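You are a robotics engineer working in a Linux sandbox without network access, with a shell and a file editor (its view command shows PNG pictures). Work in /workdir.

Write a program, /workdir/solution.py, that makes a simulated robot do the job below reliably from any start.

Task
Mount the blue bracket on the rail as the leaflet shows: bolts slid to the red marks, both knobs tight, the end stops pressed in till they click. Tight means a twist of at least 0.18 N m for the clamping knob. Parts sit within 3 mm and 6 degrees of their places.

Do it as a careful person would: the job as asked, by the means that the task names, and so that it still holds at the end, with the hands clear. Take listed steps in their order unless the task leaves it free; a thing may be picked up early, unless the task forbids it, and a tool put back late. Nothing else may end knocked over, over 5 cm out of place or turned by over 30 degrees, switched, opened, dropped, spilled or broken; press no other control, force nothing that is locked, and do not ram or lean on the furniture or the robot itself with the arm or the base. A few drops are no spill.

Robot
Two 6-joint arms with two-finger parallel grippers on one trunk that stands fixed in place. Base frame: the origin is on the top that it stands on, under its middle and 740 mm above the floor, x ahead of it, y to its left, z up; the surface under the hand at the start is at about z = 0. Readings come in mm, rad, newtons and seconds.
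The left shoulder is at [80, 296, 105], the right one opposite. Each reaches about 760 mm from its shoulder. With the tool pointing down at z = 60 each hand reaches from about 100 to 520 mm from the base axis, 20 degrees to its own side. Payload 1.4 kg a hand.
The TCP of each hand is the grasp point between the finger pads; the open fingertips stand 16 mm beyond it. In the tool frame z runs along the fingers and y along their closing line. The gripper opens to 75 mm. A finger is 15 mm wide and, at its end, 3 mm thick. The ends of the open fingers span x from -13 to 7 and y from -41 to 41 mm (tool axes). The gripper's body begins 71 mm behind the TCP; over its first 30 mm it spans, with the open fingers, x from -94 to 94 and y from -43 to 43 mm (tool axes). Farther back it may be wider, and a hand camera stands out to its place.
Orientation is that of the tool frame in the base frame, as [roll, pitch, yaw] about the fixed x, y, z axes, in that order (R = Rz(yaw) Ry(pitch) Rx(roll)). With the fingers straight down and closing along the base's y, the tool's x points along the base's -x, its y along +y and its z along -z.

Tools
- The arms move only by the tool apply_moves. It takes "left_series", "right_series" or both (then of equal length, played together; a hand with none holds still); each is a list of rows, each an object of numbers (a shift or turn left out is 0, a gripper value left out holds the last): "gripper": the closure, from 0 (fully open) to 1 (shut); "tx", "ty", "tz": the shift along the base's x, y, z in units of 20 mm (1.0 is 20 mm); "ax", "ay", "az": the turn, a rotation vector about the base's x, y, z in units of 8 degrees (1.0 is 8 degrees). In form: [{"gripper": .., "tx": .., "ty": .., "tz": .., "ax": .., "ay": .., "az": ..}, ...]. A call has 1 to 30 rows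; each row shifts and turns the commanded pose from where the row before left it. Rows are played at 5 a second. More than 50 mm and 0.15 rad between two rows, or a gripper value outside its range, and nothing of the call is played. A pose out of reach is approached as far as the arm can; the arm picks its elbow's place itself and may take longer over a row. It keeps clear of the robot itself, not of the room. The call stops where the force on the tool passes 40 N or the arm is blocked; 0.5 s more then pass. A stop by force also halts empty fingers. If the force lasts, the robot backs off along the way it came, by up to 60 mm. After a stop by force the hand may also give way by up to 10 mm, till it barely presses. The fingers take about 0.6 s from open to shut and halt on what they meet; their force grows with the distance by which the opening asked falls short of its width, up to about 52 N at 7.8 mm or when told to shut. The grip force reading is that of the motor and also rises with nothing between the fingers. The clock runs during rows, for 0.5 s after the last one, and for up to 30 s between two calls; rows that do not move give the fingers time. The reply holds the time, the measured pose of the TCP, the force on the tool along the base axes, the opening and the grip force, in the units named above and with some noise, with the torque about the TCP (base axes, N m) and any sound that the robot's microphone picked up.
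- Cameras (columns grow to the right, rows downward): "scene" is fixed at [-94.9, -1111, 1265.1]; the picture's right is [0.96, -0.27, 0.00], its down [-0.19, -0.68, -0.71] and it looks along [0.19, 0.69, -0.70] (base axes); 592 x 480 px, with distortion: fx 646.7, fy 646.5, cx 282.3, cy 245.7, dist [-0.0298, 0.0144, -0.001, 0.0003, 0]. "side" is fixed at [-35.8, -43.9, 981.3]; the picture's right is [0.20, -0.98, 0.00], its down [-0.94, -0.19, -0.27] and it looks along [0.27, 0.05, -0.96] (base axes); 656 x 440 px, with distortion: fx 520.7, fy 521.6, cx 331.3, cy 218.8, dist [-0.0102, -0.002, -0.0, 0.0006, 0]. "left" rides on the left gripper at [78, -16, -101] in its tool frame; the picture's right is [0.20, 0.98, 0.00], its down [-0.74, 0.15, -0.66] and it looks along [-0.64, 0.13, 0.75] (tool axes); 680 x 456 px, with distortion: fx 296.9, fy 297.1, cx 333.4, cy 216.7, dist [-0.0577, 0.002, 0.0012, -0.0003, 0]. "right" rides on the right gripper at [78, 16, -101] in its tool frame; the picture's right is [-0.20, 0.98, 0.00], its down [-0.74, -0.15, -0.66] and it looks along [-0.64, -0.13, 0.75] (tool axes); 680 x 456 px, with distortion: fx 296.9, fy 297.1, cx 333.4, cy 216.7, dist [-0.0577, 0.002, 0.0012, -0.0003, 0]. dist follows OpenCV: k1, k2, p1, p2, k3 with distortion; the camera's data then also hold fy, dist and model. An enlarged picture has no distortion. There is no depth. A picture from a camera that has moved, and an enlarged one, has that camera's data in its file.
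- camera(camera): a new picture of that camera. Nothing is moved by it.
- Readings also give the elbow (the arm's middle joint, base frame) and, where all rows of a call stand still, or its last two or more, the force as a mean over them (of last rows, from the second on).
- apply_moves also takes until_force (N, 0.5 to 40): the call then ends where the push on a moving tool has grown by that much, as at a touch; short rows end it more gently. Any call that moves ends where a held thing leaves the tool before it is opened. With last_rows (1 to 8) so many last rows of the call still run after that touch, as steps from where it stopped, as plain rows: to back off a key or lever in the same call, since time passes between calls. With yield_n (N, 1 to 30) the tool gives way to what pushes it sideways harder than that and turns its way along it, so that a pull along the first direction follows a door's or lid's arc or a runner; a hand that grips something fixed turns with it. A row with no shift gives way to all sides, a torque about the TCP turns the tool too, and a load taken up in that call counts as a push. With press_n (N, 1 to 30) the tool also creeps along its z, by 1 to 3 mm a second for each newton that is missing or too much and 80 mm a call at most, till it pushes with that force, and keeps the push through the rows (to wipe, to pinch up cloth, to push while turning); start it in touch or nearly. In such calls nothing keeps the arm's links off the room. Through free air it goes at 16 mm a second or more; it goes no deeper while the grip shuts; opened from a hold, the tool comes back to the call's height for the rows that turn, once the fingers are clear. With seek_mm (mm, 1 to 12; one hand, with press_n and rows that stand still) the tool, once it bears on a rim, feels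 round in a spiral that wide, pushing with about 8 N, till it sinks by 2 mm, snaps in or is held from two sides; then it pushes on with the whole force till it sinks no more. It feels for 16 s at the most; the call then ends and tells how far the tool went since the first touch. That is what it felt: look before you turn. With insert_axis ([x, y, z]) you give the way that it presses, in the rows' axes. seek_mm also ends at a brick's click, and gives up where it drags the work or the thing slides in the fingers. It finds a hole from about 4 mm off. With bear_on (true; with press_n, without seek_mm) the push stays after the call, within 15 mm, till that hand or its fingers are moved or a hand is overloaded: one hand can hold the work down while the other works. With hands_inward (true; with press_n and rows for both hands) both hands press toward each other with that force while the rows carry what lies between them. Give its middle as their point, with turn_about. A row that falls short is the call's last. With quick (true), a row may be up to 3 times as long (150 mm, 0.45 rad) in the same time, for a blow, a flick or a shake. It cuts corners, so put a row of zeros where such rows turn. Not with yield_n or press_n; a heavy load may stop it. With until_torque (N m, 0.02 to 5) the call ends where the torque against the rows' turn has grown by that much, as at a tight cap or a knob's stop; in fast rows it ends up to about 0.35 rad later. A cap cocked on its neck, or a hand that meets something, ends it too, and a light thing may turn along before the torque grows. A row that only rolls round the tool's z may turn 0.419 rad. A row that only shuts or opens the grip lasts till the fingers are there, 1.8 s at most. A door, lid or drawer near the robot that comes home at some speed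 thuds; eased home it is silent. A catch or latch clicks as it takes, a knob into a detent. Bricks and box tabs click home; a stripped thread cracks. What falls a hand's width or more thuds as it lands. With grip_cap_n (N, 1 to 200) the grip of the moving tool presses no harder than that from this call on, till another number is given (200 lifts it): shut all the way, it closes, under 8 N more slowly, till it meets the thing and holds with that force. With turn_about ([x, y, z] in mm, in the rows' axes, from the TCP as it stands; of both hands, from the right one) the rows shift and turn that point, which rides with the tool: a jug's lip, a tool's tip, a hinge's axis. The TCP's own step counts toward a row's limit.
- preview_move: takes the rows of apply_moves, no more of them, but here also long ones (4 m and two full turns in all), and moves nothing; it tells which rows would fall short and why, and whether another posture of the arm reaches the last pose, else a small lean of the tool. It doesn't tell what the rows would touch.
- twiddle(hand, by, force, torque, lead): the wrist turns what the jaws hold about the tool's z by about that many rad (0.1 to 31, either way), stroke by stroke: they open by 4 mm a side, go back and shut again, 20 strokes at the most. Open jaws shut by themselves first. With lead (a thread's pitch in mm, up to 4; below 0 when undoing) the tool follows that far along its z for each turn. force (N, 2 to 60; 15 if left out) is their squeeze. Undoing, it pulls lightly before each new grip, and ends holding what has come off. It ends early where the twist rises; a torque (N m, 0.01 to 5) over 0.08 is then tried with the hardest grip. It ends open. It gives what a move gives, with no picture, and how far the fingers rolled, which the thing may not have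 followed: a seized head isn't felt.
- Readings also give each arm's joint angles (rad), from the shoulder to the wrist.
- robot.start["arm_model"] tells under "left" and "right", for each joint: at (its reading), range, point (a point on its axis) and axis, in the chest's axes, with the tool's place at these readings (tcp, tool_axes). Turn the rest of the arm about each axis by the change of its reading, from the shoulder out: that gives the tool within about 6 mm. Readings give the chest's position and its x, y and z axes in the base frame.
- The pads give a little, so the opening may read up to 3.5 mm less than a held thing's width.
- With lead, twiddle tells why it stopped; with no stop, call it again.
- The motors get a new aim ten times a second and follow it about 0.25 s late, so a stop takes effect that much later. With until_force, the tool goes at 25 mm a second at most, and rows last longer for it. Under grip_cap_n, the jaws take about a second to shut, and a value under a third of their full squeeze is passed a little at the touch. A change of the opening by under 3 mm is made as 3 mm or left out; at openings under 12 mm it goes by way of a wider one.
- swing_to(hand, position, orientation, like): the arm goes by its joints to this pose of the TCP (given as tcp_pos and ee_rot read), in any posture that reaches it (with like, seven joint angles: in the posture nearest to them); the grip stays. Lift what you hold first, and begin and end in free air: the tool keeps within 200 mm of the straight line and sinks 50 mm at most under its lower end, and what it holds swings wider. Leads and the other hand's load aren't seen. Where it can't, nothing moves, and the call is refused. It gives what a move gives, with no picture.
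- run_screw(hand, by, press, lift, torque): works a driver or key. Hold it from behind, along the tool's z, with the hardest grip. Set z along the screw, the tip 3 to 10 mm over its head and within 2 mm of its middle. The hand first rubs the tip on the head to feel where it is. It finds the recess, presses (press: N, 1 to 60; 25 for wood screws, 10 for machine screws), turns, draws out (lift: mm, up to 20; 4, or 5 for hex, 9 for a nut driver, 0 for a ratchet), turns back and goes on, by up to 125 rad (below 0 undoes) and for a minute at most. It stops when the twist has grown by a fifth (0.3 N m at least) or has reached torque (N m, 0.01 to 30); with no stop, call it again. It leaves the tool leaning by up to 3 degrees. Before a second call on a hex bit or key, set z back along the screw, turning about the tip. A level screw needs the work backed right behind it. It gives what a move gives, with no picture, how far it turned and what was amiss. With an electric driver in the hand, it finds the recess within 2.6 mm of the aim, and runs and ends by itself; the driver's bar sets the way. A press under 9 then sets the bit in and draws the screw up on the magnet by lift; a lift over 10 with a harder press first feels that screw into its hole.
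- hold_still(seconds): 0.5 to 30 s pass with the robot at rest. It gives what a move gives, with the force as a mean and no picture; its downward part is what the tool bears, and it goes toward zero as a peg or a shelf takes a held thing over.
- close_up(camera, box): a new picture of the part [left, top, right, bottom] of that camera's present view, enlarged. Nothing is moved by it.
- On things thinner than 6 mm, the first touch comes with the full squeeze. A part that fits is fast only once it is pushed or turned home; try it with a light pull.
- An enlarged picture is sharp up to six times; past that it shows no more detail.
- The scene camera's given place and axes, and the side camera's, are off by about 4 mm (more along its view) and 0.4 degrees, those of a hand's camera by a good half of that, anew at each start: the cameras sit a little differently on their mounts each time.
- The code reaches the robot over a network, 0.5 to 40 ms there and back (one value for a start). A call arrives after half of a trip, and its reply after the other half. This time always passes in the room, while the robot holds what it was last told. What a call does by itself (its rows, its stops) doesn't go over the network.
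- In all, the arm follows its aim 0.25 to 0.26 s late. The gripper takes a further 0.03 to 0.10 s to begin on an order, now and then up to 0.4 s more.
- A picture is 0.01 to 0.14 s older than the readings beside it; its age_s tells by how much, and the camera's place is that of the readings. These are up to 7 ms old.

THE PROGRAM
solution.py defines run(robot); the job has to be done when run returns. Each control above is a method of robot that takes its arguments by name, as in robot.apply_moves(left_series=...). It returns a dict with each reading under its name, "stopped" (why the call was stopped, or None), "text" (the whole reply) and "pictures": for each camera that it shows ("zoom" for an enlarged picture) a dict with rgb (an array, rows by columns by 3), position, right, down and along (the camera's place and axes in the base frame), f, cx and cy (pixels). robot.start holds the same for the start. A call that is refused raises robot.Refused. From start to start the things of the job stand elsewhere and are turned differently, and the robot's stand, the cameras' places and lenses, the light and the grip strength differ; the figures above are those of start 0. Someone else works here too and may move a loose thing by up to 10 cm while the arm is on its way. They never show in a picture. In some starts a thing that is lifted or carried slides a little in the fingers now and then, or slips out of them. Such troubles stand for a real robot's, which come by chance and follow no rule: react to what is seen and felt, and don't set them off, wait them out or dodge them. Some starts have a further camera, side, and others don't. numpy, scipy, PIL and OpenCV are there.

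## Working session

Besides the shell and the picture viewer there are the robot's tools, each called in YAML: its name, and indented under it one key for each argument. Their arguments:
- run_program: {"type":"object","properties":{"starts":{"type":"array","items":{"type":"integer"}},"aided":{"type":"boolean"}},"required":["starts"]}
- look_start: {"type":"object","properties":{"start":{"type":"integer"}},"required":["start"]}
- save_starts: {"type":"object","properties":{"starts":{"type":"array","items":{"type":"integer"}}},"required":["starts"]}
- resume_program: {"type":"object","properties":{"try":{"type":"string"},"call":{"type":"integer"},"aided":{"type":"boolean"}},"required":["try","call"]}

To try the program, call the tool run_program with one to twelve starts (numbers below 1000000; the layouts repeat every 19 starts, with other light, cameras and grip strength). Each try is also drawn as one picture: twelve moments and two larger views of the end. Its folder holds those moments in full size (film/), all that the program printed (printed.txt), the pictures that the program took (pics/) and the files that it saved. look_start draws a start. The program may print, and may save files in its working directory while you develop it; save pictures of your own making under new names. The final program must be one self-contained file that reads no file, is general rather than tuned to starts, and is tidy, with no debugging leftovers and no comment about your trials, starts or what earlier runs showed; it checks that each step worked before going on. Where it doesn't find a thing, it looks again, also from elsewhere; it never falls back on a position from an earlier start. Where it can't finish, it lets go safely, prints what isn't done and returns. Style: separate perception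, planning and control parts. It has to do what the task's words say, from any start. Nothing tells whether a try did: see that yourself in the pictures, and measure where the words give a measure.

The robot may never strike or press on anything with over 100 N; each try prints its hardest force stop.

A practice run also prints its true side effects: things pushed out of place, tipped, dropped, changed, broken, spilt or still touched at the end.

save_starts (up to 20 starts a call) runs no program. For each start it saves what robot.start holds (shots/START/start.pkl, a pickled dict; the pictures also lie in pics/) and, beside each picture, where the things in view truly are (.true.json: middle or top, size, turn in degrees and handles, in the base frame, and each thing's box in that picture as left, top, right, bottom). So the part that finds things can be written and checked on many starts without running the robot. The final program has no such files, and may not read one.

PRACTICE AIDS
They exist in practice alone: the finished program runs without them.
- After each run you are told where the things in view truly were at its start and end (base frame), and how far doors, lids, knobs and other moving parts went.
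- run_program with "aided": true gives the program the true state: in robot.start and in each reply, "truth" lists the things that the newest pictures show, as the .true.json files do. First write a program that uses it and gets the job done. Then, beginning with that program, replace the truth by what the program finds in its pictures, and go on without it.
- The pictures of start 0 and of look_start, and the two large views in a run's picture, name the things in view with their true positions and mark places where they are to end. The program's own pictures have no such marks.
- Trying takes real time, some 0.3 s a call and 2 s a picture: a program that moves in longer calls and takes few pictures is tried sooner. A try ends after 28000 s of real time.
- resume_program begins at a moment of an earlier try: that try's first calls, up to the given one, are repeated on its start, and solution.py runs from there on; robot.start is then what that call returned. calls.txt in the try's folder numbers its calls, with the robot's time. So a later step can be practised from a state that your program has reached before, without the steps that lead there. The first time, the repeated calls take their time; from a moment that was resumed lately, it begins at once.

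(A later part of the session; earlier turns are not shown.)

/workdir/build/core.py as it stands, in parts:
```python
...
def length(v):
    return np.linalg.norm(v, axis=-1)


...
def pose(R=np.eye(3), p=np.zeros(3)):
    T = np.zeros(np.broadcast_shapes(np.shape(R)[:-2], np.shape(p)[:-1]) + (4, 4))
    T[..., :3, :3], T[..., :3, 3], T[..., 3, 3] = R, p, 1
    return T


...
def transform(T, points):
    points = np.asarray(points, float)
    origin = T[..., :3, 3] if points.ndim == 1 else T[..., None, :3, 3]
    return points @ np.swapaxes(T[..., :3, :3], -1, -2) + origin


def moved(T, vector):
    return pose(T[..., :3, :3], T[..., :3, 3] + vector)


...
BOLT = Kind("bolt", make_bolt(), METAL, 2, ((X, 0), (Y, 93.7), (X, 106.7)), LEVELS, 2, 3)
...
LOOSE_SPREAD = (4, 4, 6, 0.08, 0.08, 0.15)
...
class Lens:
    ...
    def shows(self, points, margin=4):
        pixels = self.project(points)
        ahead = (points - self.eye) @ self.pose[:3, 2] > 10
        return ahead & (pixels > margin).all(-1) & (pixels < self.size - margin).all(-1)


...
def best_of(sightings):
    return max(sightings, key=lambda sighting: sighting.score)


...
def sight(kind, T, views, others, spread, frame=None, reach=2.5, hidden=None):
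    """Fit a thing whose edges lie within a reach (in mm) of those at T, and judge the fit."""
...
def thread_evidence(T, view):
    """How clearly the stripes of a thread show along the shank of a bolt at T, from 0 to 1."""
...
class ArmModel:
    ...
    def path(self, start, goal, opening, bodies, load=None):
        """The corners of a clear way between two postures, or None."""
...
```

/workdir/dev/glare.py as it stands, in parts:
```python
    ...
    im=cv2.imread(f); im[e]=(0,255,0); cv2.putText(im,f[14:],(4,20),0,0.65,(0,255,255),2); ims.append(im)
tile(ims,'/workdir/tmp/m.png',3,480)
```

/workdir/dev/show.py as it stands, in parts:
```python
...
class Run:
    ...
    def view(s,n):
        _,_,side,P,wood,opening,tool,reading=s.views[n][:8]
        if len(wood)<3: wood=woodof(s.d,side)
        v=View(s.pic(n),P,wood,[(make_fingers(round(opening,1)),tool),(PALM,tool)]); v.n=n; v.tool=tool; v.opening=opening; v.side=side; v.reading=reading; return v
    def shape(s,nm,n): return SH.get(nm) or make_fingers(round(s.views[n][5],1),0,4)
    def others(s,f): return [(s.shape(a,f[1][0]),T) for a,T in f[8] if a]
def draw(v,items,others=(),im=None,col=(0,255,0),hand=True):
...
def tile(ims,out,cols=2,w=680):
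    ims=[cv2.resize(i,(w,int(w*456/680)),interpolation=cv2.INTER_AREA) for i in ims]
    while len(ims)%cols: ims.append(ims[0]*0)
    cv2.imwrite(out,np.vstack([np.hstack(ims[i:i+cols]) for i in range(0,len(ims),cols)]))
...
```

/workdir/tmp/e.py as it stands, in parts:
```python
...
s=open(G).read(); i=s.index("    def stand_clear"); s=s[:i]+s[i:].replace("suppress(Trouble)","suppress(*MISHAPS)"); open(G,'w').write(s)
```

```bash
cd /workdir; dev/brief.sh 034_start91 100 500 "  push\|held" | head -90; python dev/why.py 034_start91 207 BOLT; cat src/b_shapes.py | sed -n 60,160p
```

```text
[104 199] locate BOLT pic 104 sup 0.20 col 0.30 strain 0.3 score 0.32 [482.8 -20.1 14.4] tilt 109.3 0.6s
[105 199] locate BOLT pic 105 sup 0.28 col 0.33 strain 2.1 score 0.40 [432.2 204.2 19.5] tilt 7.5 0.7s
[106 199] locate WASHER pic 106 sup 0.55 col 0.79 strain 3.7 score 0.85 [180. 225.2 20.9] tilt 5.4 0.1s
[106 199] settled WASHER pic 106 sup 0.55 col 0.79 strain 3.7 score 0.85 [180. 225.2 20.9] tilt 5.4 0.0s
[107 199] locate WASHER pic 107 sup 0.00 col 0.00 strain 0.0 score 0.00 [0. 0. 2.] tilt 0.0 0.0s
[108 199] locate WASHER pic 108 sup 0.00 col 0.00 strain 0.0 score 0.00 [0. 0. 2.] tilt 0.0 0.0s
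[111 204] locate BOLT pic 111 sup 0.64 col 0.93 strain 0.4 score 1.01 [263.4 326.5 24.8] tilt 0.6 0.5s
[111 204] settled BOLT pic 111 sup 0.64 col 0.93 strain 0.2 score 1.01 [263.3 326.1 25.5] tilt 0.2 0.0s
[116 216] locate BOLT pic 116 sup 0.41 col 0.75 strain 0.4 score 0.70 [172.1 413.2 15.7] tilt 109.0 0.5s
[116 216] settled BOLT pic 116 sup 0.41 col 0.75 strain 0.4 score 0.70 [172.1 413.2 15.7] tilt 109.0 0.0s
[117 216] locate WASHER pic 117 sup 0.61 col 0.82 strain 3.8 score 0.92 [179.8 294.8 21.1] tilt 3.7 0.1s
[117 216] settled WASHER pic 117 sup 0.59 col 0.81 strain 1.5 score 0.91 [179.9 293.6 23.2] tilt 0.2 0.0s
[122 228] locate BOLT pic 122 sup 0.27 col 0.45 strain 1.3 score 0.45 [277.8 597.1 11. ] tilt 90.4 0.7s
[122 228] locate BOARD0 pic 115 sup 0.38 col 0.44 strain 1.5 score 0.55 [210.3 284.6 5. ] tilt 0.1 0.4s
[122 228] locate BOARD1 pic 115 sup 0.16 col 0.41 strain 1.1 score 0.32 [215.4 279.2 5.5] tilt 0.0 0.4s
[122 228] locate BOARD0 pic 91 sup 0.33 col 0.41 strain 0.9 score 0.49 [ 211.1 -238.6 6.7] tilt 0.1 0.4s
[122 228] locate BOARD1 pic 91 sup 0.52 col 0.63 strain 0.6 score 0.77 [ 215.8 -242.5 6.6] tilt 0.1 0.4s
[125 235] locate BOLT pic 125 sup 0.44 col 0.69 strain 3.8 score 0.70 [171.4 426.2 6. ] tilt 105.9 0.5s
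[125 235] settled BOLT pic 125 sup 0.39 col 0.69 strain 0.4 score 0.66 [171.5 426.3 5.8] tilt 106.4 0.0s
[125 235] plan bolt left 2.0 end -1 lean 0 [262.6 326.8 85. ] 22.0 None
[128 242] locate BOLT pic 128 sup 0.52 col 0.91 strain 0.2 score 0.88 [264.1 324.8 26.9] tilt 0.6 0.4s
[128 242] settled BOLT pic 128 sup 0.51 col 0.91 strain 0.6 score 0.87 [264. 324.9 27.1] tilt 0.3 0.0s
[128 242] plan bolt left 0.5 end -1 lean 0 [263.3 325.4 86.6] 22.0 None
[169 308] short 0.5649188000393792
[174 314] mounted bolt -1 0.75 [-0.8 -0.3 0. 2. -0.2 -1.7]
[174 314] DONE bolt -1
[174 314] plan bolt left 22.6 end 0 lean 39 [168.1 441.9 53.2] 22.0 [300. 471.5 30.8]
[178 335] locate BOLT pic 178 sup 0.40 col 0.80 strain 1.2 score 0.72 [168.5 421.2 2.3] tilt 108.0 0.6s
[178 335] settled BOLT pic 178 sup 0.38 col 0.80 strain 0.8 score 0.70 [168.5 421.2 2.1] tilt 107.1 0.0s
[178 335] plan bolt left 28.9 end 0 lean 2 [166.6 429.5 49.8] 22.0 [302.7 -34.2 16.6]
[181 352] locate BOLT pic 181 sup 0.57 col 0.76 strain 1.3 score 0.87 [169.3 424.4 7.9] tilt 106.0 0.5s
[181 352] settled BOLT pic 181 sup 0.56 col 0.75 strain 0.6 score 0.86 [169.3 424.4 7.9] tilt 106.4 0.0s
[181 352] plan bolt left 22.1 end 0 lean 39 [166. 440. 55.2] 22.0 [300. 471.5 30.8]
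[184 368] locate BOLT pic 184 sup 0.41 col 0.80 strain 1.4 score 0.72 [168. 421.7 3.2] tilt 107.9 0.6s
[184 368] settled BOLT pic 184 sup 0.41 col 0.77 strain 0.5 score 0.72 [168.3 423. 8.9] tilt 106.9 0.0s
[184 368] plan bolt left 21.5 end 0 lean 32 [165.2 437. 56.5] 22.0 [287.6 487.2 16.5]
[207 430] locate BOLT pic 207 sup 0.47 col 0.77 strain 0.4 score 0.77 [302.2 478.1 4.9] tilt 106.3 0.6s
[207 430] settled BOLT pic 207 sup 0.45 col 0.77 strain 0.2 score 0.76 [302.2 478.1 5.1] tilt 106.5 0.0s
[207 430] plan bolt left 20.0 end 0 lean 47 [284.8 488.2 51.4] 22.0 [294.5 483.2 33.3]
[211 451] locate BOLT pic 211 sup 0.24 col 0.20 strain 0.4 score 0.32 [322.5 467.6 4.4] tilt 103.5 0.6s
[211 451] settled BOLT pic 211 sup 0.25 col 0.21 strain 0.1 score 0.33 [322.9 467.4 4.2] tilt 106.7 0.0s
[211 451] TROUBLE the bolt isn't where it was
[228 488] locate BOLT pic 228 sup 0.06 col 0.02 strain 0.3 score 0.07 [222.4 655.1 12.8] tilt 106.6 0.7s
[229 488] locate BOLT pic 229 sup 0.33 col 0.71 strain 3.0 score 0.60 [301.8 481.5 3.5] tilt 106.2 0.5s
[229 488] settled BOLT pic 229 sup 0.35 col 0.72 strain 1.0 score 0.64 [302.2 482.2 1.3] tilt 106.6 0.0s
[229 488] plan bolt left 23.0 end 0 lean 47 [284.9 492.3 47.5] 22.0 [294.5 483.2 33.3]
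[233 510] locate BOLT pic 233 sup 0.15 col 0.32 strain 0.3 score 0.27 [303.1 490.2 9. ] tilt 2.3 0.6s
[233 510] TROUBLE the bolt isn't where it was
[250 545] locate BOLT pic 250 sup 0.13 col -0.00 strain 0.4 score 0.13 [182.7 659.7 9.3] tilt 94.0 0.6s
[251 545] locate BOLT pic 251 sup 0.33 col 0.66 strain 1.7 score 0.58 [301.5 479.6 8.1] tilt 106.4 0.5s
[251 545] settled BOLT pic 251 sup 0.33 col 0.66 strain 0.0 score 0.60 [301.6 479.7 7.8] tilt 106.6 0.0s
[251 545] plan bolt left 26.0 end 0 lean 47 [284.3 489.8 54. ] 22.0 [294.5 483.2 33.3]
[254 566] locate BOLT pic 254 sup 0.27 col -0.02 strain 3.4 score 0.25 [304.1 477.4 9.8] tilt 100.6 0.5s
[254 566] settled BOLT pic 254 sup 0.35 col -0.07 strain 0.1 score 0.32 [302. 478.5 9.9] tilt 106.7 0.0s
[254 566] TROUBLE the bolt isn't where it was
[271 602] locate BOLT pic 271 sup 0.05 col 0.00 strain 0.4 score 0.05 [183.4 656.9 10.1] tilt 93.4 0.6s
[272 602] locate BOLT pic 272 sup 0.33 col 0.67 strain 1.6 score 0.59 [301.3 479.4 7.9] tilt 106.3 0.5s
[272 602] settled BOLT pic 272 sup 0.33 col 0.67 strain 0.1 score 0.60 [301.4 479.5 7.6] tilt 106.6 0.0s
[272 602] plan bolt left 29.0 end 0 lean 47 [284.1 489.6 53.9] 22.0 [294.5 483.2 33.3]
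[275 622] locate BOLT pic 275 sup 0.27 col 0.00 strain 2.4 score 0.26 [308.8 476.1 8.5] tilt 103.4 0.6s
[275 622] settled BOLT pic 275 sup 0.36 col -0.09 strain 0.1 score 0.32 [302.1 478.4 10. ] tilt 106.7 0.0s
[275 622] TROUBLE the bolt isn't where it was
[292 658] locate BOLT pic 292 sup 0.31 col 0.62 strain 2.9 score 0.54 [300.7 479.3 9.3] tilt 106.8 0.5s
[292 658] settled BOLT pic 292 sup 0.27 col 0.63 strain 0.2 score 0.52 [301.1 479.9 8.6] tilt 106.7 0.0s
[292 658] plan bolt left 29.3 end 0 lean 9 [292.5 484.7 56.5] 22.0 [201.5 -24.9 16.7]
[295 676] locate BOLT pic 295 sup 0.49 col 0.83 strain 0.1 score 0.82 [301. 478.8 7.5] tilt 105.7 0.5s
[295 676] settled BOLT pic 295 sup 0.47 col 0.83 strain 1.1 score 0.79 [301.1 478.8 7.5] tilt 106.3 0.0s
[295 676] plan bolt left 21.3 end 0 lean 39 [287.3 486.7 54.8] 22.0 [362.6 464.3 30.8]
[298 691] locate BOLT pic 298 sup 0.42 col 0.74 strain 0.7 score 0.71 [300.9 477.3 2.2] tilt 106.6 0.6s
[298 691] settled BOLT pic 298 sup 0.42 col 0.74 strain 0.0 score 0.71 [300.9 477.3 2.3] tilt 106.7 0.0s
[298 691] plan bolt left 26.9 end 0 lean 32 [288.4 484.4 49.9] 22.0 [287.6 487.2 16.5]
[321 749] locate BOLT pic 321 sup 0.49 col 0.78 strain 0.8 score 0.80 [303.9 477.7 4.7] tilt 106.4 0.5s
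[321 749] settled BOLT pic 321 sup 0.48 col 0.78 strain 0.2 score 0.79 [303.9 477.7 4.7] tilt 106.6 0.0s
[321 749] plan bolt left 20.1 end 0 lean 47 [287.1 488.6 50.9] 22.0 [294.5 483.2 33.3]
[325 769] locate BOLT pic 325 sup 0.13 col 0.23 strain 0.2 score 0.22 [285.1 497.7 13.1] tilt 2.6 0.6s
[325 769] TROUBLE the bolt isn't where it was
[343 808] locate BOLT pic 343 sup 0.18 col 0.34 strain 0.9 score 0.31 [109.4 598.6 11.7] tilt 95.9 0.6s
[344 808] locate BOLT pic 344 sup 0.26 col 0.38 strain 0.7 score 0.41 [293.2 600.6 10.7] tilt 90.9 0.6s
[345 808] locate BOLT pic 345 sup 0.37 col 0.70 strain 2.1 score 0.64 [303.2 478.1 8.8] tilt 105.8 0.5s
[345 808] settled BOLT pic 345 sup 0.34 col 0.71 strain 0.9 score 0.62 [303.4 478.5 7.4] tilt 106.4 0.0s
[345 808] plan bolt left 21.6 end 0 lean 39 [290. 487.1 54.7] 22.0 [362.6 464.3 30.8]
[348 826] locate BOLT pic 348 sup 0.44 col 0.76 strain 1.5 score 0.73 [302.9 475.6 2.3] tilt 106.6 0.6s
[348 826] settled BOLT pic 348 sup 0.43 col 0.76 strain 0.0 score 0.74 [302.9 475.6 2.4] tilt 106.7 0.0s
[348 826] plan bolt left 23.1 end 0 lean 47 [285.9 486.3 48.6] 22.0 [294.5 483.2 33.3]
[352 847] locate BOLT pic 352 sup 0.23 col -0.02 strain 1.1 score 0.21 [319.1 469.2 2.5] tilt 106.7 0.5s
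[352 847] TROUBLE the bolt isn't where it was
[369 882] locate BOLT pic 369 sup 0.06 col 0.13 strain 0.3 score 0.10 [312.1 613.6 12.5] tilt 107.0 0.7s
[370 882] locate BOLT pic 370 sup 0.16 col 0.37 strain 1.5 score 0.30 [320.4 601.3 10.7] tilt 93.5 0.6s
[371 882] locate BOLT pic 371 sup 0.34 col 0.66 strain 1.9 score 0.59 [303.6 478.3 7.6] tilt 106.4 0.5s
[371 882] settled BOLT pic 371 sup 0.34 col 0.67 strain 0.1 score 0.61 [303.7 478.3 7.2] tilt 106.6 0.0s
rail [196.1 114.6] -3.784305035722691 ends [1] boards [(array([210.3, 284.6]), 90), (array([ 215.8, -242.5]), 90)] leaflet [ 684.  -241.2] -90
part [302.2 478.1   5.1] bottom -3.7 z [-0.8  0.5 -0.3] x [-0.5 -0.9  0. ]
   left picks 11 of 11 w/o bodies; min 2.1 goal [(36, 1.3)] post as read [ 3.8  4.  -3. ]
   right picks 0 of 0 w/o bodies; min inf goal [(10, 3.2)] post as read [-15.4  12.6   0.6]
   spots [[300.0, 480.0], [370.0, 460.0], [210.0, -20.0], [140.0, -20.0], [280.0, -30.0], [90.0, -70.0]]
   plan left 20.0 0 [294.5 483.2  33.3] 11.5s
def make_board(half_length, half_width):
    return Shape([Solid(grid((-half_length, half_length), (-half_width, half_width), (0, BOARD_TOP)), BROWN)])


def make_leaflet():
    """The leaning sheet with its stand; x runs along its lower edge, y away from its face."""
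    return Shape([Solid([(x, y, z) for x in (-210, 210) for y, z in ((0, 0), (153, 265), (193, 0))], METAL)])


def make_leaflet_foot():
    """How the leaflet's lower edge looks: paper with bare wood before and beside it."""
    return Shape([Solid(grid((-240, 240), (-30, 40), (-1, 0)), WOOD),
                  Solid([(x, y, z) for x in (-210, 210) for y, z in ((0, 0), (25, 43), (27, 0))], METAL)])


def make_post():
    pole = np.vstack([lathe([(22, 0)], 12) + end for end in ((0, 0, 60), (-150, 0, 520))])
    return Shape([Solid(lathe([(46, 0), (46, 36)], 12), METAL), Solid(lathe([(32, 0), (32, 78)], 12), DARK),
                  Solid(pole, DARK)])


# A finger in the tool frame, cut by cut: z, its span in x, its inner and outer face in y.
FINGER_CUTS = np.array([
    (16, -1.8, 2.2, 0, 1.6), (14.5, -6.8, 6.2, 0, 2.6), (-2.3, -20.5, 5.4, 0, 5.8),
    (-20, -35, 7.4, 1.1, 9), (-35, -47, 8.5, 1.9, 15), (-48, -61.5, 8.1, 2.6, 20.4),
    (-57, -91, 7, 3, 25), (-70, -91, 7, 2.5, 22)])
FINGERTIP = 16.0


@lru_cache(maxsize=32)
def make_fingers(opening, first=0, last=len(FINGER_CUTS) - 1):
    solids = []
    for s in SIDES:
        cuts = [grid((x0, x1), s * (opening / 2 + np.array([y0, y1])), (z,))
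                for z, x0, x1, y0, y1 in FINGER_CUTS[first:last + 1]]
        solids += [Solid(np.vstack(pair), DARK) for pair in zip(cuts, cuts[1:])]
    return Shape(solids)


PALM = Shape([Solid(grid((-94, 12), (-48, 48), (-62, -95)), DARK)])


@dataclass(eq=False)
class Kind:
    name: str
    shape: Shape
    colour: int
    folds: int = 1             # how many turns about z leave it the same
    rests: tuple = ((X, 0),)   # the ways it lies on a flat top, as an axis and degrees of tilt
    heights: tuple = (0.0,)    # of what it may lie on
    count: int = 1
    firm: int = 1              # in how many of the first rests it may be set down
    twins: tuple = ()          # turns that leave most of its outline the same
    faint: float = 0.0         # how much lower its sightings score than those of other things
    vivid: float = 0.0         # how much higher they have to score to rule out that it leans

    def alike(self):
        """The turns that leave it the same."""
        return turn(Z, np.arange(self.folds) * 2 * np.pi / self.folds)

    def resting(self, rest, yaw, place):
        """Its pose when it lies in that way with its middle over a point of a top."""
        T = turn(Z, yaw) @ turn(rest[0], rest[1] * DEG)
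        centre, lowest = transform(T, self.shape.centre), transform(T, self.shape.corners)[:, 2].min()
        return moved(T, np.asarray(place) - (centre[0], centre[1], lowest))


LEVELS = (0.0, BOARD_TOP)
RAIL = Kind("rail", make_rail(), DARK)
BOLT = Kind("bolt", make_bolt(), METAL, 2, ((X, 0), (Y, 93.7), (X, 106.7)), LEVELS, 2, 3)
BRACKET = Kind("bracket", make_bracket(), BLUE, 1, ((X, 0), (X, -90), (X, 134.7)), LEVELS)
WASHER = Kind("washer", make_washer(), GOLD, 24, ((X, 0),), LEVELS + (STAND_TOP,), 2)
KNOB = Kind("knob", make_knob(), DARK, 12, ((X, 0), (X, 90), (X, 64), (X, 180)), LEVELS, 2, 2, faint=0.1)
STOP = Kind("end stop", make_stop(), RED, 2, ((X, 0), (Y, 90), (X, 90), (X, 31), (X, 180)), (0.0, 13.0), 2, 3,
            tuple(turn(Y, np.array([90, 180, 270]) * DEG, 7.5 * Z)), vivid=0.24)
PARTS = (BOLT, BRACKET, WASHER, KNOB, STOP)
BOARDS = (Kind("bolt board", make_board(100, 60), BROWN, 2), Kind("bracket board", make_board(105, 65), BROWN, 2))
LEAFLET = Kind("leaflet", make_leaflet(), METAL)
LEAFLET_FOOT = Kind("leaflet's foot", make_leaflet_foot(), METAL)
POST = Kind("post", make_post(), DARK)
FOOT = Kind("arm's foot", Shape([Solid(lathe([(62, 0), (62, 190)], 10), DARK),
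                                 Solid(grid((-48, 48), (-110, 110), (0, 8)), DARK)]), DARK)
PARKED_ARM = Shape([Solid(lathe([(95, 100), (95, 430)], 10), DARK)])


@dataclass(eq=False)
class Thing:
    kind: Kind
    pose: np.ndarray

    @property
    def body(self):
        return self.kind.shape, self.pose

    @property
    def centre(self):
        return transform(self.pose, self.kind.shape.centre)

    @property
    def bottom(self):
        return transform(self.pose, self.kind.shape.corners)[:, 2].min()
```

```bash
cd /workdir; cat src/e_control.py; cat dev/harness.py; cat dev/evrec.py
```

```text
# =============================================================================
# CONTROL: moving the soft arms exactly, gripping, and taking pictures
# =============================================================================

ROW_NAMES = ("tx", "ty", "tz", "ax", "ay", "az")
ROW_UNITS = np.repeat([20.0, 8 * DEG], 3)
DITHER = np.array([1, 1, -1, 1, -1, 1])
SHOULDER = np.eye(6)[1]
SAFE_HEIGHT = 150.0
SLACK = np.array([7, 20, 17, 15, 15, 13]) / 1000   # how far arms of this kind typically trail


class Arm(ArmModel):
    """One arm with its gripper and camera.

    Friction lets each joint trail its command by some slack, so moves lead by that slack
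    and the command is then taken back to the middle, where the joint stays put.
    """

    def __init__(self, robot, side):
        self.robot, self.side, self.lens = robot, side, robot.start["pictures"][side]
        super().__init__(Chain(robot.start, side), np.eye(4))
        self.note(robot.start)
        self.mount, self.mount_support = inverse(self.tool) @ stated_pose(self.lens), 0.15
        self.wood = wood_chroma(self.lens)
        self.command, self.slack = self.reading, SLACK
        self.sag = self.empty_sag = np.zeros(6)
        self.held, self.width = None, 0.0   # the part in the fingers, posed in the tool frame, and its width
        self.shut, self.clicks = False, 0

    def note(self, reply):
        R = Rotation.from_euler("xyz", reply[f"{self.side}_ee_rot"]).as_matrix()
        self.reading = self.nominal.inverse(pose(R, reply[f"{self.side}_tcp_pos"]))
        self.opening = float(reply[f"{self.side}_width"])
        self.wrench = np.r_[reply[f"{self.side}_wrist_force"], reply[f"{self.side}_ft_torque"]]

    def load(self):
        """The bodies that the hand holds."""
        return [(self.held.kind.shape, self.tool @ self.held.pose)] if self.held else []

    def grips(self, width):
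        return max(width - 4.5, 1.0) < self.opening < width + 2.5

    def ask(self, control, **arguments):
        try:
            return getattr(self.robot, control)(**arguments)
        except self.robot.Refused as refusal:
            self.command = self.reading
            raise Trouble(f"the robot refused {control}: {refusal}") from refusal

    def send(self, rows, **until):
        """Play rows; tells whether the stop that was asked for has ended them."""
        for first in range(0, len(rows), 30):
            reply = self.ask("apply_moves", **{f"{self.side}_series": rows[first:first + 30]}, **until)
            self.note(reply)
            self.clicks += any(sound in str(reply.get("heard")) for sound in ("snap", "click"))
            if reply["stopped"] or "out of reach" in reply["text"]:
                self.command, self.sag = self.reading, np.zeros(6)
                if until and "asked" in str(reply["stopped"]):
                    return True
                raise Trouble(f"the {self.side} arm stopped: {reply['stopped'] or 'out of reach'}")
        return False

    def play(self, commands, **until):
        """Send these joint commands, one a row; steps too long for a row are split."""
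        if not np.isfinite(commands).all():
            raise Trouble(f"the way is out of the {self.side} arm's reach")
        commands = np.clip(commands, *(self.nominal.limits + (0.01, -0.01)).T)
        poses, rows = self.nominal.forward(np.vstack([self.command, commands])), []
        for twist in difference(poses[1:], poses[:-1]):
            parts = int(max(length(twist[:3]) / 48, length(twist[3:]) / 0.145)) + 1
            rows += [dict(zip(ROW_NAMES, map(float, twist / parts / ROW_UNITS)))] * parts
        self.command = np.array(commands[-1])
        return self.send(rows, **until)

    def resting(self, q):
        """The command under which the joints stay at these true angles without pushing either way."""
        return q - self.offsets - self.sag

    def leading(self, path):
        """Commands that make the joints follow a path of true angles in spite of their friction."""
        link, lead, commands = self.joints, np.zeros(6), []
        for q in path:
            moving = ~(abs(q - link) < 0.001)
            lead = np.where(moving, np.sign(q - link) * self.slack, lead)
            if not commands:
                commands.append(link + lead)
            link = np.where(moving, q, link)
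            commands.append(link + lead)
        return list(self.resting(np.array(commands)))

    def follow(self, path):
        commands = self.leading(path)
        self.play(commands + [commands[-1]] * 2 + [self.resting(path[-1])])

    def slide(self, *goals, step=8.0):
        """Move the tool straight from pose to pose, by about `step` mm a row."""
        self.follow(np.vstack([self.line(A, B, step) for A, B in zip((self.tool, *goals), goals)]))

    def sunk(self, q, depth):
        """The posture with the tool so much lower by a turn of the shoulder alone."""
        rate = (self.chain.forward(q) - self.chain.forward(q + 0.01 * SHOULDER))[2, 3] / 0.01
        return q + np.multiply.outer(depth, SHOULDER) / rate

    def lower(self, depth, step=2.5):
        """Sink by the shoulder alone; friction holds the other joints, so the tool doesn't stray."""
        path = self.sunk(self.joints, np.linspace(0, depth, 2 + int(abs(depth) / step)))
        rest = np.where(SHOULDER, self.resting(path), self.command)
        commands = list(rest + np.sign(depth) * self.slack * SHOULDER)
        self.play(commands + [commands[-1]] * 2 + [rest[-1]])

    def rise(self):
        self.lower(-RAISE, 5)

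    def press(self):
        """Push down with the fingertips, ever harder and with a straight wrist, until something clicks."""
        start, clicks, trim = self.joints, self.clicks, np.zeros(6)
        levers = self.levers(start)
        for force in np.linspace(6, HARDEST_PUSH, 9):
            lead = force * levers / STIFFNESS + np.clip(levers / 30, -1, 1) * self.slack
            self.play(np.linspace(self.command, self.resting(start) + lead + trim, 3)[1:])
            trim -= 0.8 * WRIST * (self.joints - start)
            log("press", force, (self.joints - start) * 1000, trim * 1000, self.wrench[:3])
            if self.clicks > clicks:
                break
        self.play(np.linspace(self.command, self.resting(start), 6)[1:])

    def relax(self):
        """Stop pushing on anything."""
        self.play([self.resting(self.joints)])

    def reach(self, q, tolerance=0.5, tries=6):
        """Go exactly to a posture close by: come to it from one side, again and again, and learn the sag."""
        ramp = [-self.slack - 0.012] * 3 + [self.slack - rest for rest in (0.012, 0.009, 0.006, 0.003, 0, 0, 0)]
        for k in range(tries):
            self.play([*self.resting(q + DITHER * ramp), self.resting(q)])
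            off = (self.tool - self.chain.forward(q))[:3, 3]
            gain = np.interp(length(off), (0.5, 2.5), (0.4, 0.9))
            self.sag = np.clip(self.sag + gain * (self.joints - q), -0.07, 0.07)
            log("    reach", np.round(off, 2).tolist(), self.sag * 1000)
            if max(length(off[:2]), abs(off[2]) / 2) < tolerance * (1 + 0.1 * k):
                break

    def line_up(self, tool, height, tolerance):
        """Tell whether lowering the tool by `height` would take it to a pose, and correct the arm if not.

        Without a height the fingers are already beside the work, so the arm isn't rocked.
        """
        q, point = self.sunk(self.chain.inverse(tool), -height), self.held.pose if self.held else shift(z=FINGERTIP)
        if not np.isfinite(q).all():
            raise Trouble(f"the place is out of the {self.side} arm's reach")
        off = difference(self.chain.forward(q) @ point, self.tool @ point)
        log("aim", off * np.repeat([1, 1000], 3))
        if max(length(off[:2]), abs(off[2]) / 2, 30 * length(off[3:])) < tolerance:
            return True
        ways = np.sign(q - self.joints)
        if length(off[:3]) > 5 or not height:
            self.slide(self.chain.forward(q))
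        if height:
            self.reach(q, 0.7 * tolerance)
        else:
            self.sag = self.sag + 0.4 * (self.joints - q)
            self.slack = np.clip(self.slack - 0.3 * ways * (self.joints - q), SLACK / 2, 2 * SLACK)
        return False

    def swivel(self, place, grasp, start, end):
        """Take the tool, in a grasp, round the z of a place from one angle to another."""
        if abs(end - start) > 0.1:
            self.follow(self.chain.inverse(place @ turn(Z, spaced(start, end, 0.13)) @ grasp))

    def sweep(self, corners):
        """Follow the corners of a way through free air, easing in and out."""
        dense = np.vstack([np.linspace(a, b, 20) for a, b in zip(corners, corners[1:])])
        tools = self.chain.forward(dense)
        steps = difference(tools[1:], tools[:-1])
        size = np.r_[0, np.cumsum(np.maximum(length(steps[:, :3]) / 36, length(steps[:, 3:]) / 0.125) + 1e-9)]
        rows = np.arange(int(size[-1]) + 3)
        speed = np.minimum(np.minimum(rows, rows[::-1]) * 0.4 + 0.25, 1)
        at = np.cumsum(speed) / speed.sum() * size[-1]
        self.follow(np.column_stack([np.interp(at, size, column) for column in dense.T]))
        if abs(self.joints - corners[-1]).max() > 0.09:
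            raise Trouble(f"the {self.side} arm fell short")

    def travel(self, goal, bodies):
        """Go to a posture by a way that keeps the arm and its load clear of the bodies."""
        load = None if self.held is None else transform(self.held.pose, self.held.kind.shape.corners)
        way = self.path(self.joints, goal, self.opening, bodies, load)
        if way is None:
            raise Trouble(f"no clear way for the {self.side} arm")
        self.sweep(way)

    def feel_slack(self):
        """Rock all joints past their friction, in free air, to learn its size and the middle."""
        middle, swings, ends = self.command, np.array([0.045, -0.04, 0.05, -0.05, 0.04, -0.045]), []
        for swing in swings:
            self.play(np.linspace(self.command, middle + swing * DITHER, 7)[1:])
            ends.append(self.command - self.reading)
        self.slack = (SLACK + np.clip(DITHER * (np.sign(swings) @ ends) / len(swings), 0, 0.06)) / 2
        self.command, self.sag = self.command - np.mean(ends, 0), np.zeros(6)
        self.follow([self.joints])

    def regain(self):
        """After a mishap the command is in doubt: rise into free air and feel for it there."""
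        for _ in range(6):
            if self.tool[2, 3] > SAFE_HEIGHT:
                break
            self.command = self.resting(self.joints)
            self.lower(-30, 5)
        self.follow(np.linspace(self.joints, np.clip(self.joints, *(self.nominal.limits + (0.2, -0.2)).T), 4))
        self.feel_slack()

    def grip(self, opening):
        self.shut = opening == 0
        self.send([{"gripper": float(np.clip(1 - opening / FULL_OPENING, 0, 1))}])

    def look(self, points=None):
        """A view from the hand's camera; an enlarged one if points are given that it has to show."""
        camera = self.tool @ self.mount
        if points is None:
            picture = self.ask("camera", camera=self.side)["pictures"][self.side]
        else:
            picture = self.ask("close_up", camera=self.side, box=self.frame(camera, points))["pictures"]["zoom"]
        hand = [(make_fingers(round(self.opening, 1)), self.tool), (PALM, self.tool)]
        return View(picture, camera, self.wood, hand)

    def frame(self, camera, points):
        """The box of the camera's picture that holds these points."""
        lens = Lens(self.lens, camera)
        slopes = np.clip((lens.project(points) - lens.middle) / lens.focal, -1.3, 1.3)
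        bent = 1 + (0 if self.lens.get("dist") is None else self.lens["dist"][0]) * (slopes ** 2).sum(1, keepdims=True)
        pixels = np.clip(slopes * bent * lens.focal + lens.middle, 0, lens.size)
        half = lens.size * np.clip((np.ptp(pixels, axis=0) / lens.size).max(), 1 / 6, 1) / 2
        middle = np.clip((pixels.min(0) + pixels.max(0)) / 2, half, lens.size - half)
        return [int(v) for v in (*(middle - half), *(middle + half))]

    def find_fingers(self):
        """Correct the camera's place on the hand by where it sees the fingers, if it sees them better."""
        fingers = make_fingers(round(self.opening, 1), 0, 4)
        view = self.look(transform(self.tool, np.vstack([fingers.corners, [(0, 0, 30)]])))
        view.hand = []
        rest = [(make_fingers(round(self.opening, 1), 4), self.tool)]
        found = fit(fingers, self.tool, [view], rest, (2, 2, 3, 0.002, 0.002, 0.002), view.pose, (24, 14, 8, 4, 3))
        if found.support > self.mount_support:
            self.mount, self.mount_support = inverse(found.pose) @ view.pose, found.support


def calibrate(arms, sightings, rail):
    """Fit each arm's joint offsets, stand and flange to sightings of the rail.

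    A sighting holds the arm, its joint readings and the rail's pose in the camera's frame.
    Returns the rail's pose and the typical misfit in mm.
    """
    spreads = np.r_[0.015, 0.015, 0.015, 0.05, 0.04, 0.05, [20] * 3, 0.006, 0.006, 0.002, [1.2] * 3, [0.005] * 3]
    top = shift(z=RAIL_TOP)

    def unpack(x):
        tweaks = x[3:].reshape(len(arms), -1) * spreads
        chains = [arm.nominal.corrected(nudged(arm.nominal.home, tweak[6:12]) @ inverse(arm.nominal.home),
                                        nudged(np.eye(4), tweak[12:])) for arm, tweak in zip(arms, tweaks)]
        return shift(*x[:2]) @ turn(Z, x[2]), chains, tweaks[:, :6]

    def misfit(x):
        flat, chains, offsets = unpack(x)
        seen, read = [], []
        for arm, chain, offset in zip(arms, chains, offsets):
            read.append((chain.forward(chain.at + offset) - arm.nominal.home)[:3, 3] / 2.5)
            own = [(reading, found) for by, reading, found in sightings if by is arm]
            if own:
                readings, found = map(np.array, zip(*own))
                seen.append(difference(chain.forward(readings + offset) @ arm.mount @ found @ top, flat @ top))
        return np.concatenate([(np.vstack(seen) / np.repeat([0.8, 0.007], 3)).ravel(), *read, x[3:]])

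    guess = np.r_[rail[:2, 3], heading(rail[:3, 0]), np.zeros(len(arms) * len(spreads))]
    best = least_squares(misfit, guess, loss="soft_l1", f_scale=2.0, x_scale="jac", ftol=1e-4)
    flat, chains, offsets = unpack(best.x)
    for arm, chain, offset in zip(arms, chains, offsets):
        arm.chain, arm.offsets = chain, offset
    return flat, 0.8 * np.percentile(length(best.fun[:6 * len(sightings)].reshape(-1, 6)[:, :3]), 80)
"""dev only: logs calls, fits and state"""
import os; os.environ['OMP_NUM_THREADS']=os.environ['OPENBLAS_NUM_THREADS']='1'
import glob,sys,pickle,time,traceback,shutil; sys.path[:0]=['/workdir/build']
import core
from core import np,cv2
cv2.setNumThreads(1); np.set_printoptions(precision=1,suppress=True,linewidth=200)
class Spy:
    def __init__(s,robot,n0=0):
        s.r=robot; s.start=robot.start; s.Refused=robot.Refused; s.n=n0; s.clock=0; s.calls=[]; s.f=open('dev.log','w',buffering=1); s.t0=time.time(); s.fits=[]; s.truth=robot.start.get('truth')
    def log(s,*a): print('[%d %.0fs/%.0f]'%(s.n,s.clock,time.time()-s.t0),*a,file=s.f)
    def __getattr__(s,name):
        fn=getattr(s.r,name)
        def call(**k):
            r=fn(**k); s.n+=1; s.clock=r.get('clock',s.clock); s.truth=r.get('truth',s.truth)
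            s.calls.append((s.n,name,k,{a:b for a,b in r.items() if a not in('pictures','truth')}))
            extra=[l for l in r['text'].split('\n') if not l.startswith(('left_','right_','clock','chest','left joints','right joints','left mean','right mean')) and 'times; it has' not in l and l.strip()]
            if name not in('camera','close_up') and(r['stopped'] or extra): s.log('  !',name,r['stopped'],' | '.join(extra)[:400])
            return r
        return call
    def __getstate__(s): return {}
    def __setstate__(s,d): pass
NAMES={id(v.shape):k for k,v in vars(core).items() if isinstance(v,core.Kind)}
NAMES.update({id(b.shape):'BOARD%d'%i for i,b in enumerate(core.BOARDS)})
def install(spy):
    core.log=spy.log
    look=core.Arm.look
    def look2(self,*a,**k):
        v=look(self,*a,**k); v.n=spy.n; spy.fits.append(('view',spy.n,self.side,v.pose,self.wood,self.opening,self.tool,self.reading)); return v
    core.Arm.look=look2
    depth=[0]
    def wrap(name):
        fn=getattr(core,name)
        def w(*a,**k):
            depth[0]+=1; t=time.process_time()
            try: r=fn(*a,**k)
            finally: depth[0]-=1
            if depth[0]==0:
                shape=a[0] if name=='fit' else a[0].shape; views=a[1] if name=='locate' else [a[2]] if name=='settled' else a[2]; others=a[2] if name=='locate' else a[3]
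                nm=NAMES.get(id(shape),'FINGERS')
                spy.fits.append(('fit',[v.n for v in views],name,nm,r.pose,r.support,r.colouring,r.strain,[(NAMES.get(id(s)),T) for s,T in others]))
                spy.log('   ',name,nm,'pic',views[0].n,'sup %.2f col %.2f strain %.1f score %.2f'%(r.support,r.colouring,r.strain,r.score),core.transform(r.pose,shape.centre),'tilt %.1f'%(core.angle_between(r.pose[:3,2],core.Z)/core.DEG),'%.1fs'%(time.process_time()-t))
            return r
        setattr(core,name,w)
    for n in('fit','sight','locate','settled'): wrap(n)
class P(pickle.Pickler):
    def persistent_id(s,o):
        if isinstance(o,Spy): return 'robot'
        for k,v in vars(core).items():
            if v is o and isinstance(o,core.Kind): return k
        for i,b in enumerate(core.BOARDS):
            if b is o: return 'BOARDS[%d]'%i
def save(obj,f): P(open(f,'wb')).dump(obj)
def restore(f,robot=None):
    class U(pickle.Unpickler):
        def persistent_load(s,k): return robot if k=='robot' else eval(k,vars(core))
    return U(open(f,'rb')).load()
def finish(spy): pickle.dump((spy.calls,spy.fits),open('spy.pkl','wb'))
def drive(robot,resume=None,body=None,most=9):
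    """resume=(run dir name, call)"""
    spy=Spy(robot,resume[1] if resume else 0); install(spy)
    def mark(job): save(job,'step%d.pkl'%spy.n); spy.log('STEP',[(k.name,e) for k,e in job.undone()][:1],'troubled' if job.troubled else '')
    core.mark=mark; core.print=lambda *a:None; core.MOST_TROUBLES=most
    try:
        job=restore(glob.glob('/workdir/runs/%s*/step%d.pkl'%resume)[0],spy) if resume else core.Job(spy)
        if body: body(job,spy)
        else:
            job.work(); job.stand_clear(); save(job,'end.pkl'); spy.log('END undone',[(k.name,e) for k,e in job.undone()]); print('undone',[(k.name,e) for k,e in job.undone()])
    except Exception: spy.log(traceback.format_exc()); print('CRASH')
    finally: finish(spy)
import sys; sys.path.insert(0,'/workdir/dev')
from show import *
from multiprocessing import Pool
def view(c):
    p=json.load(open(c['pic'][:-4]+'.json')); p['rgb']=cv2.imread(c['pic'])[...,::-1].copy()
    _,_,side,P,wood,opening,tool,reading=c['view'][:8]
    if len(wood)<3: wood=woodof('/workdir/runs/'+c['run'],side)
    v=View(p,P,wood,[(make_fingers(round(opening,1)),tool),(PALM,tool)]); v.tool=tool; return v
def one(c):
    v=view(c); kind=getattr(core,c['kind']); others=[(SH[a],T) for a,T in c['others']]
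    seed=v.eye+c['ray']*(20-v.eye[2])/c['ray'][2]; seed[2]=np.mean(kind.heights)
    T,s=recognise(kind,v,others,seed,0.7*kind.shape.radius+8); f=Sighting(T,s,0)
    cen=transform(f.pose,kind.shape.centre); tilt=angle_between(f.pose[:3,2],Z)/DEG
    if c['lab'] is None: return 'F',f.score,f.support,f.colouring
    vis=1-v.hidden([])[tuple(np.clip(np.int32(v.project(around(c['lab'][0],12))),0,v.size-1).T[::-1])].mean()
    ok=length(np.cross(cen-c['lab'][0],c['ray']))<7 and abs(tilt-c['lab'][1])<12
    return ('T' if ok else 'W' if vis>0.99 else 'H'),f.score,f.support,f.colouring
if __name__=='__main__':
    cases=[c for c in pickle.load(open('/workdir/tmp/locset.pkl','rb')) if c['kind'] in sys.argv[1:]]
    res=Pool(2).map(one,cases)
    for k in sys.argv[1:]:
        for lab in 'TWHF':
            rs=sorted((r[1],r[2],r[3],c['run'][2:].replace('_start','/')+':%d'%c['n']) for r,c in zip(res,cases) if c['kind']==k and r[0]==lab)
            if not rs: continue
            a=np.array([r[:3] for r in rs]); ex=rs[:5] if lab=='T' else rs[::-1][:6]
            print(k,lab,len(rs),'score pct',np.round(np.percentile(a[:,0],[5,25,50,95]),2).tolist(),' '.join('%s=%.2f(%.2f)'%(e[3],e[0],e[1]) for e in ex))
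```

```bash
cd /workdir; cat > dev/s91b.py <<'E'
import sys; sys.path.insert(0,'/workdir/dev')
from show import *
core.log=lambda *a:None
r=Run('034_start91')
fits=[f for f in r.fits if f[0]=='fit' and f[3]=='BOLT' and f[2]=='settled']
ims=[]
for n in [n for n in r.views if any(f[0]=='fit' and f[1][0]==n and f[3]=='BOLT' and f[5]+0.4*f[6]<0.4 for f in r.fits) and n>205]:
    v=r.view(n); prev=[f for f in fits if f[1][0]<n and f[5]+0.4*f[6]>0.5][-1]; T0=prev[4]; others=r.others([f for f in r.fits if f[0]=='fit' and f[1][0]==n][0])
    if length(v.eye-T0[:3,3])>220 or not v.shows(T0[None,:3,3])[0]: 
        f=[f for f in r.fits if f[0]=='fit' and f[1][0]==n][0]; print(n,'other place; thread %.2f sup %.2f'%(thread_evidence(f[4],v),f[5])); continue
    t=time.time()
    ss=[sight(BOLT,moved(T0,d),[v],others,LOOSE_SPREAD,reach=4) for d in 5*np.vstack([np.zeros(3),v.pose[:3,:2].T,-v.pose[:3,:2].T])]
    print(n,' | '.join('%.2f %.2f th %.2f'%(s.support,s.colouring,thread_evidence(s.pose,v)) for s in ss),transform(best_of(ss).pose,BOLT.shape.centre),'%.1fs'%(time.time()-t))
    b=max(ss,key=lambda s:s.support); im=draw(v,[(BOLT.shape,b.pose)],others); im=draw(v,[(BOLT.shape,T0)],others,im,(0,0,255)); cv2.putText(im,str(n),(4,20),0,0.65,(0,255,255),2); ims.append(im)
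tile(ims,'tmp/m.png',3,520)
E
python dev/s91b.py
```

```text
211 0.20 -0.13 th 1.00 | 0.09 0.06 th 0.00 | 0.35 -0.07 th 1.00 | 0.06 -0.23 th 0.00 | 0.12 -0.21 th 0.00 [302.1 478.4   9.8] 0.2s
228 other place; thread 0.00 sup 0.06
229 other place; thread 0.25 sup 0.33
233 0.13 -0.19 th 0.00 | 0.07 0.19 th 0.00 | 0.25 -0.12 th 1.00 | 0.13 -0.19 th 0.00 | 0.12 -0.27 th 0.22 [302.7 478.7   6.6] 0.2s
250 other place; thread 0.00 sup 0.13
251 other place; thread 0.72 sup 0.33
254 0.36 -0.07 th 1.00 | 0.09 0.11 th 0.00 | 0.35 -0.07 th 1.00 | 0.35 -0.07 th 1.00 | 0.14 -0.20 th 0.00 [301.9 478.6   9.9] 0.2s
271 other place; thread 0.00 sup 0.05
272 other place; thread 0.73 sup 0.33
275 0.36 -0.09 th 1.00 | 0.10 0.11 th 0.00 | 0.36 -0.09 th 1.00 | 0.36 -0.09 th 1.00 | 0.13 -0.22 th 0.00 [301.8 478.5  10.1] 0.2s
292 other place; thread 0.90 sup 0.31
313 0.26 0.28 th 0.57 | 0.25 0.28 th 0.45 | 0.24 0.15 th 0.42 | 0.07 -0.16 th 0.00 | 0.24 0.37 th 0.65 [304.  472.   -0.8] 0.1s
325 0.18 -0.23 th 0.87 | 0.06 0.11 th 0.00 | 0.36 -0.16 th 0.99 | 0.09 -0.18 th 0.00 | 0.11 -0.35 th 0.00 [303.8 477.3   9.9] 0.2s
343 other place; thread 0.00 sup 0.18
345 other place; thread 0.23 sup 0.37
352 0.11 -0.20 th 0.00 | 0.09 -0.02 th 0.00 | 0.33 -0.07 th 1.00 | 0.05 -0.27 th 0.00 | 0.11 -0.23 th 0.00 [304.5 476.4   9.8] 0.2s
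369 other place; thread 0.00 sup 0.06
370 other place; thread 0.00 sup 0.16
371 other place; thread 0.68 sup 0.34
374 0.35 -0.07 th 1.00 | 0.08 0.11 th 0.00 | 0.35 -0.07 th 1.00 | 0.35 -0.07 th 1.00 | 0.11 -0.20 th 0.00 [303.6 476.3  10. ] 0.2s
391 other place; thread 0.00 sup 0.19
392 other place; thread 0.70 sup 0.34
395 0.34 -0.07 th 1.00 | 0.09 0.10 th 0.00 | 0.34 -0.07 th 1.00 | 0.35 -0.07 th 1.00 | 0.12 -0.21 th 0.00 [303.7 476.4  10.1] 0.2s
412 other place; thread 0.90 sup 0.31
433 0.25 0.31 th 0.50 | 0.23 0.33 th 0.53 | 0.22 0.21 th 0.36 | 0.13 0.04 th 0.00 | 0.25 0.39 th 0.73 [305.5 470.1   1. ] 0.2s
445 0.18 -0.23 th 0.95 | 0.06 0.09 th 0.00 | 0.38 -0.13 th 1.00 | 0.08 -0.17 th 0.00 | 0.11 -0.28 th 0.06 [305.4 478.7   9.7] 0.2s
466 0.11 0.09 th 0.00 | 0.41 0.78 th 1.00 | 0.13 0.11 th 0.00 | 0.06 -0.14 th 0.00 | 0.12 0.04 th 0.00 [304.8 476.5   2.2] 0.2s
470 0.12 -0.22 th 0.00 | 0.11 -0.11 th 0.00 | 0.34 -0.09 th 1.00 | 0.06 -0.23 th 0.00 | 0.11 -0.23 th 0.00 [306.2 478.    9.5] 0.2s
```

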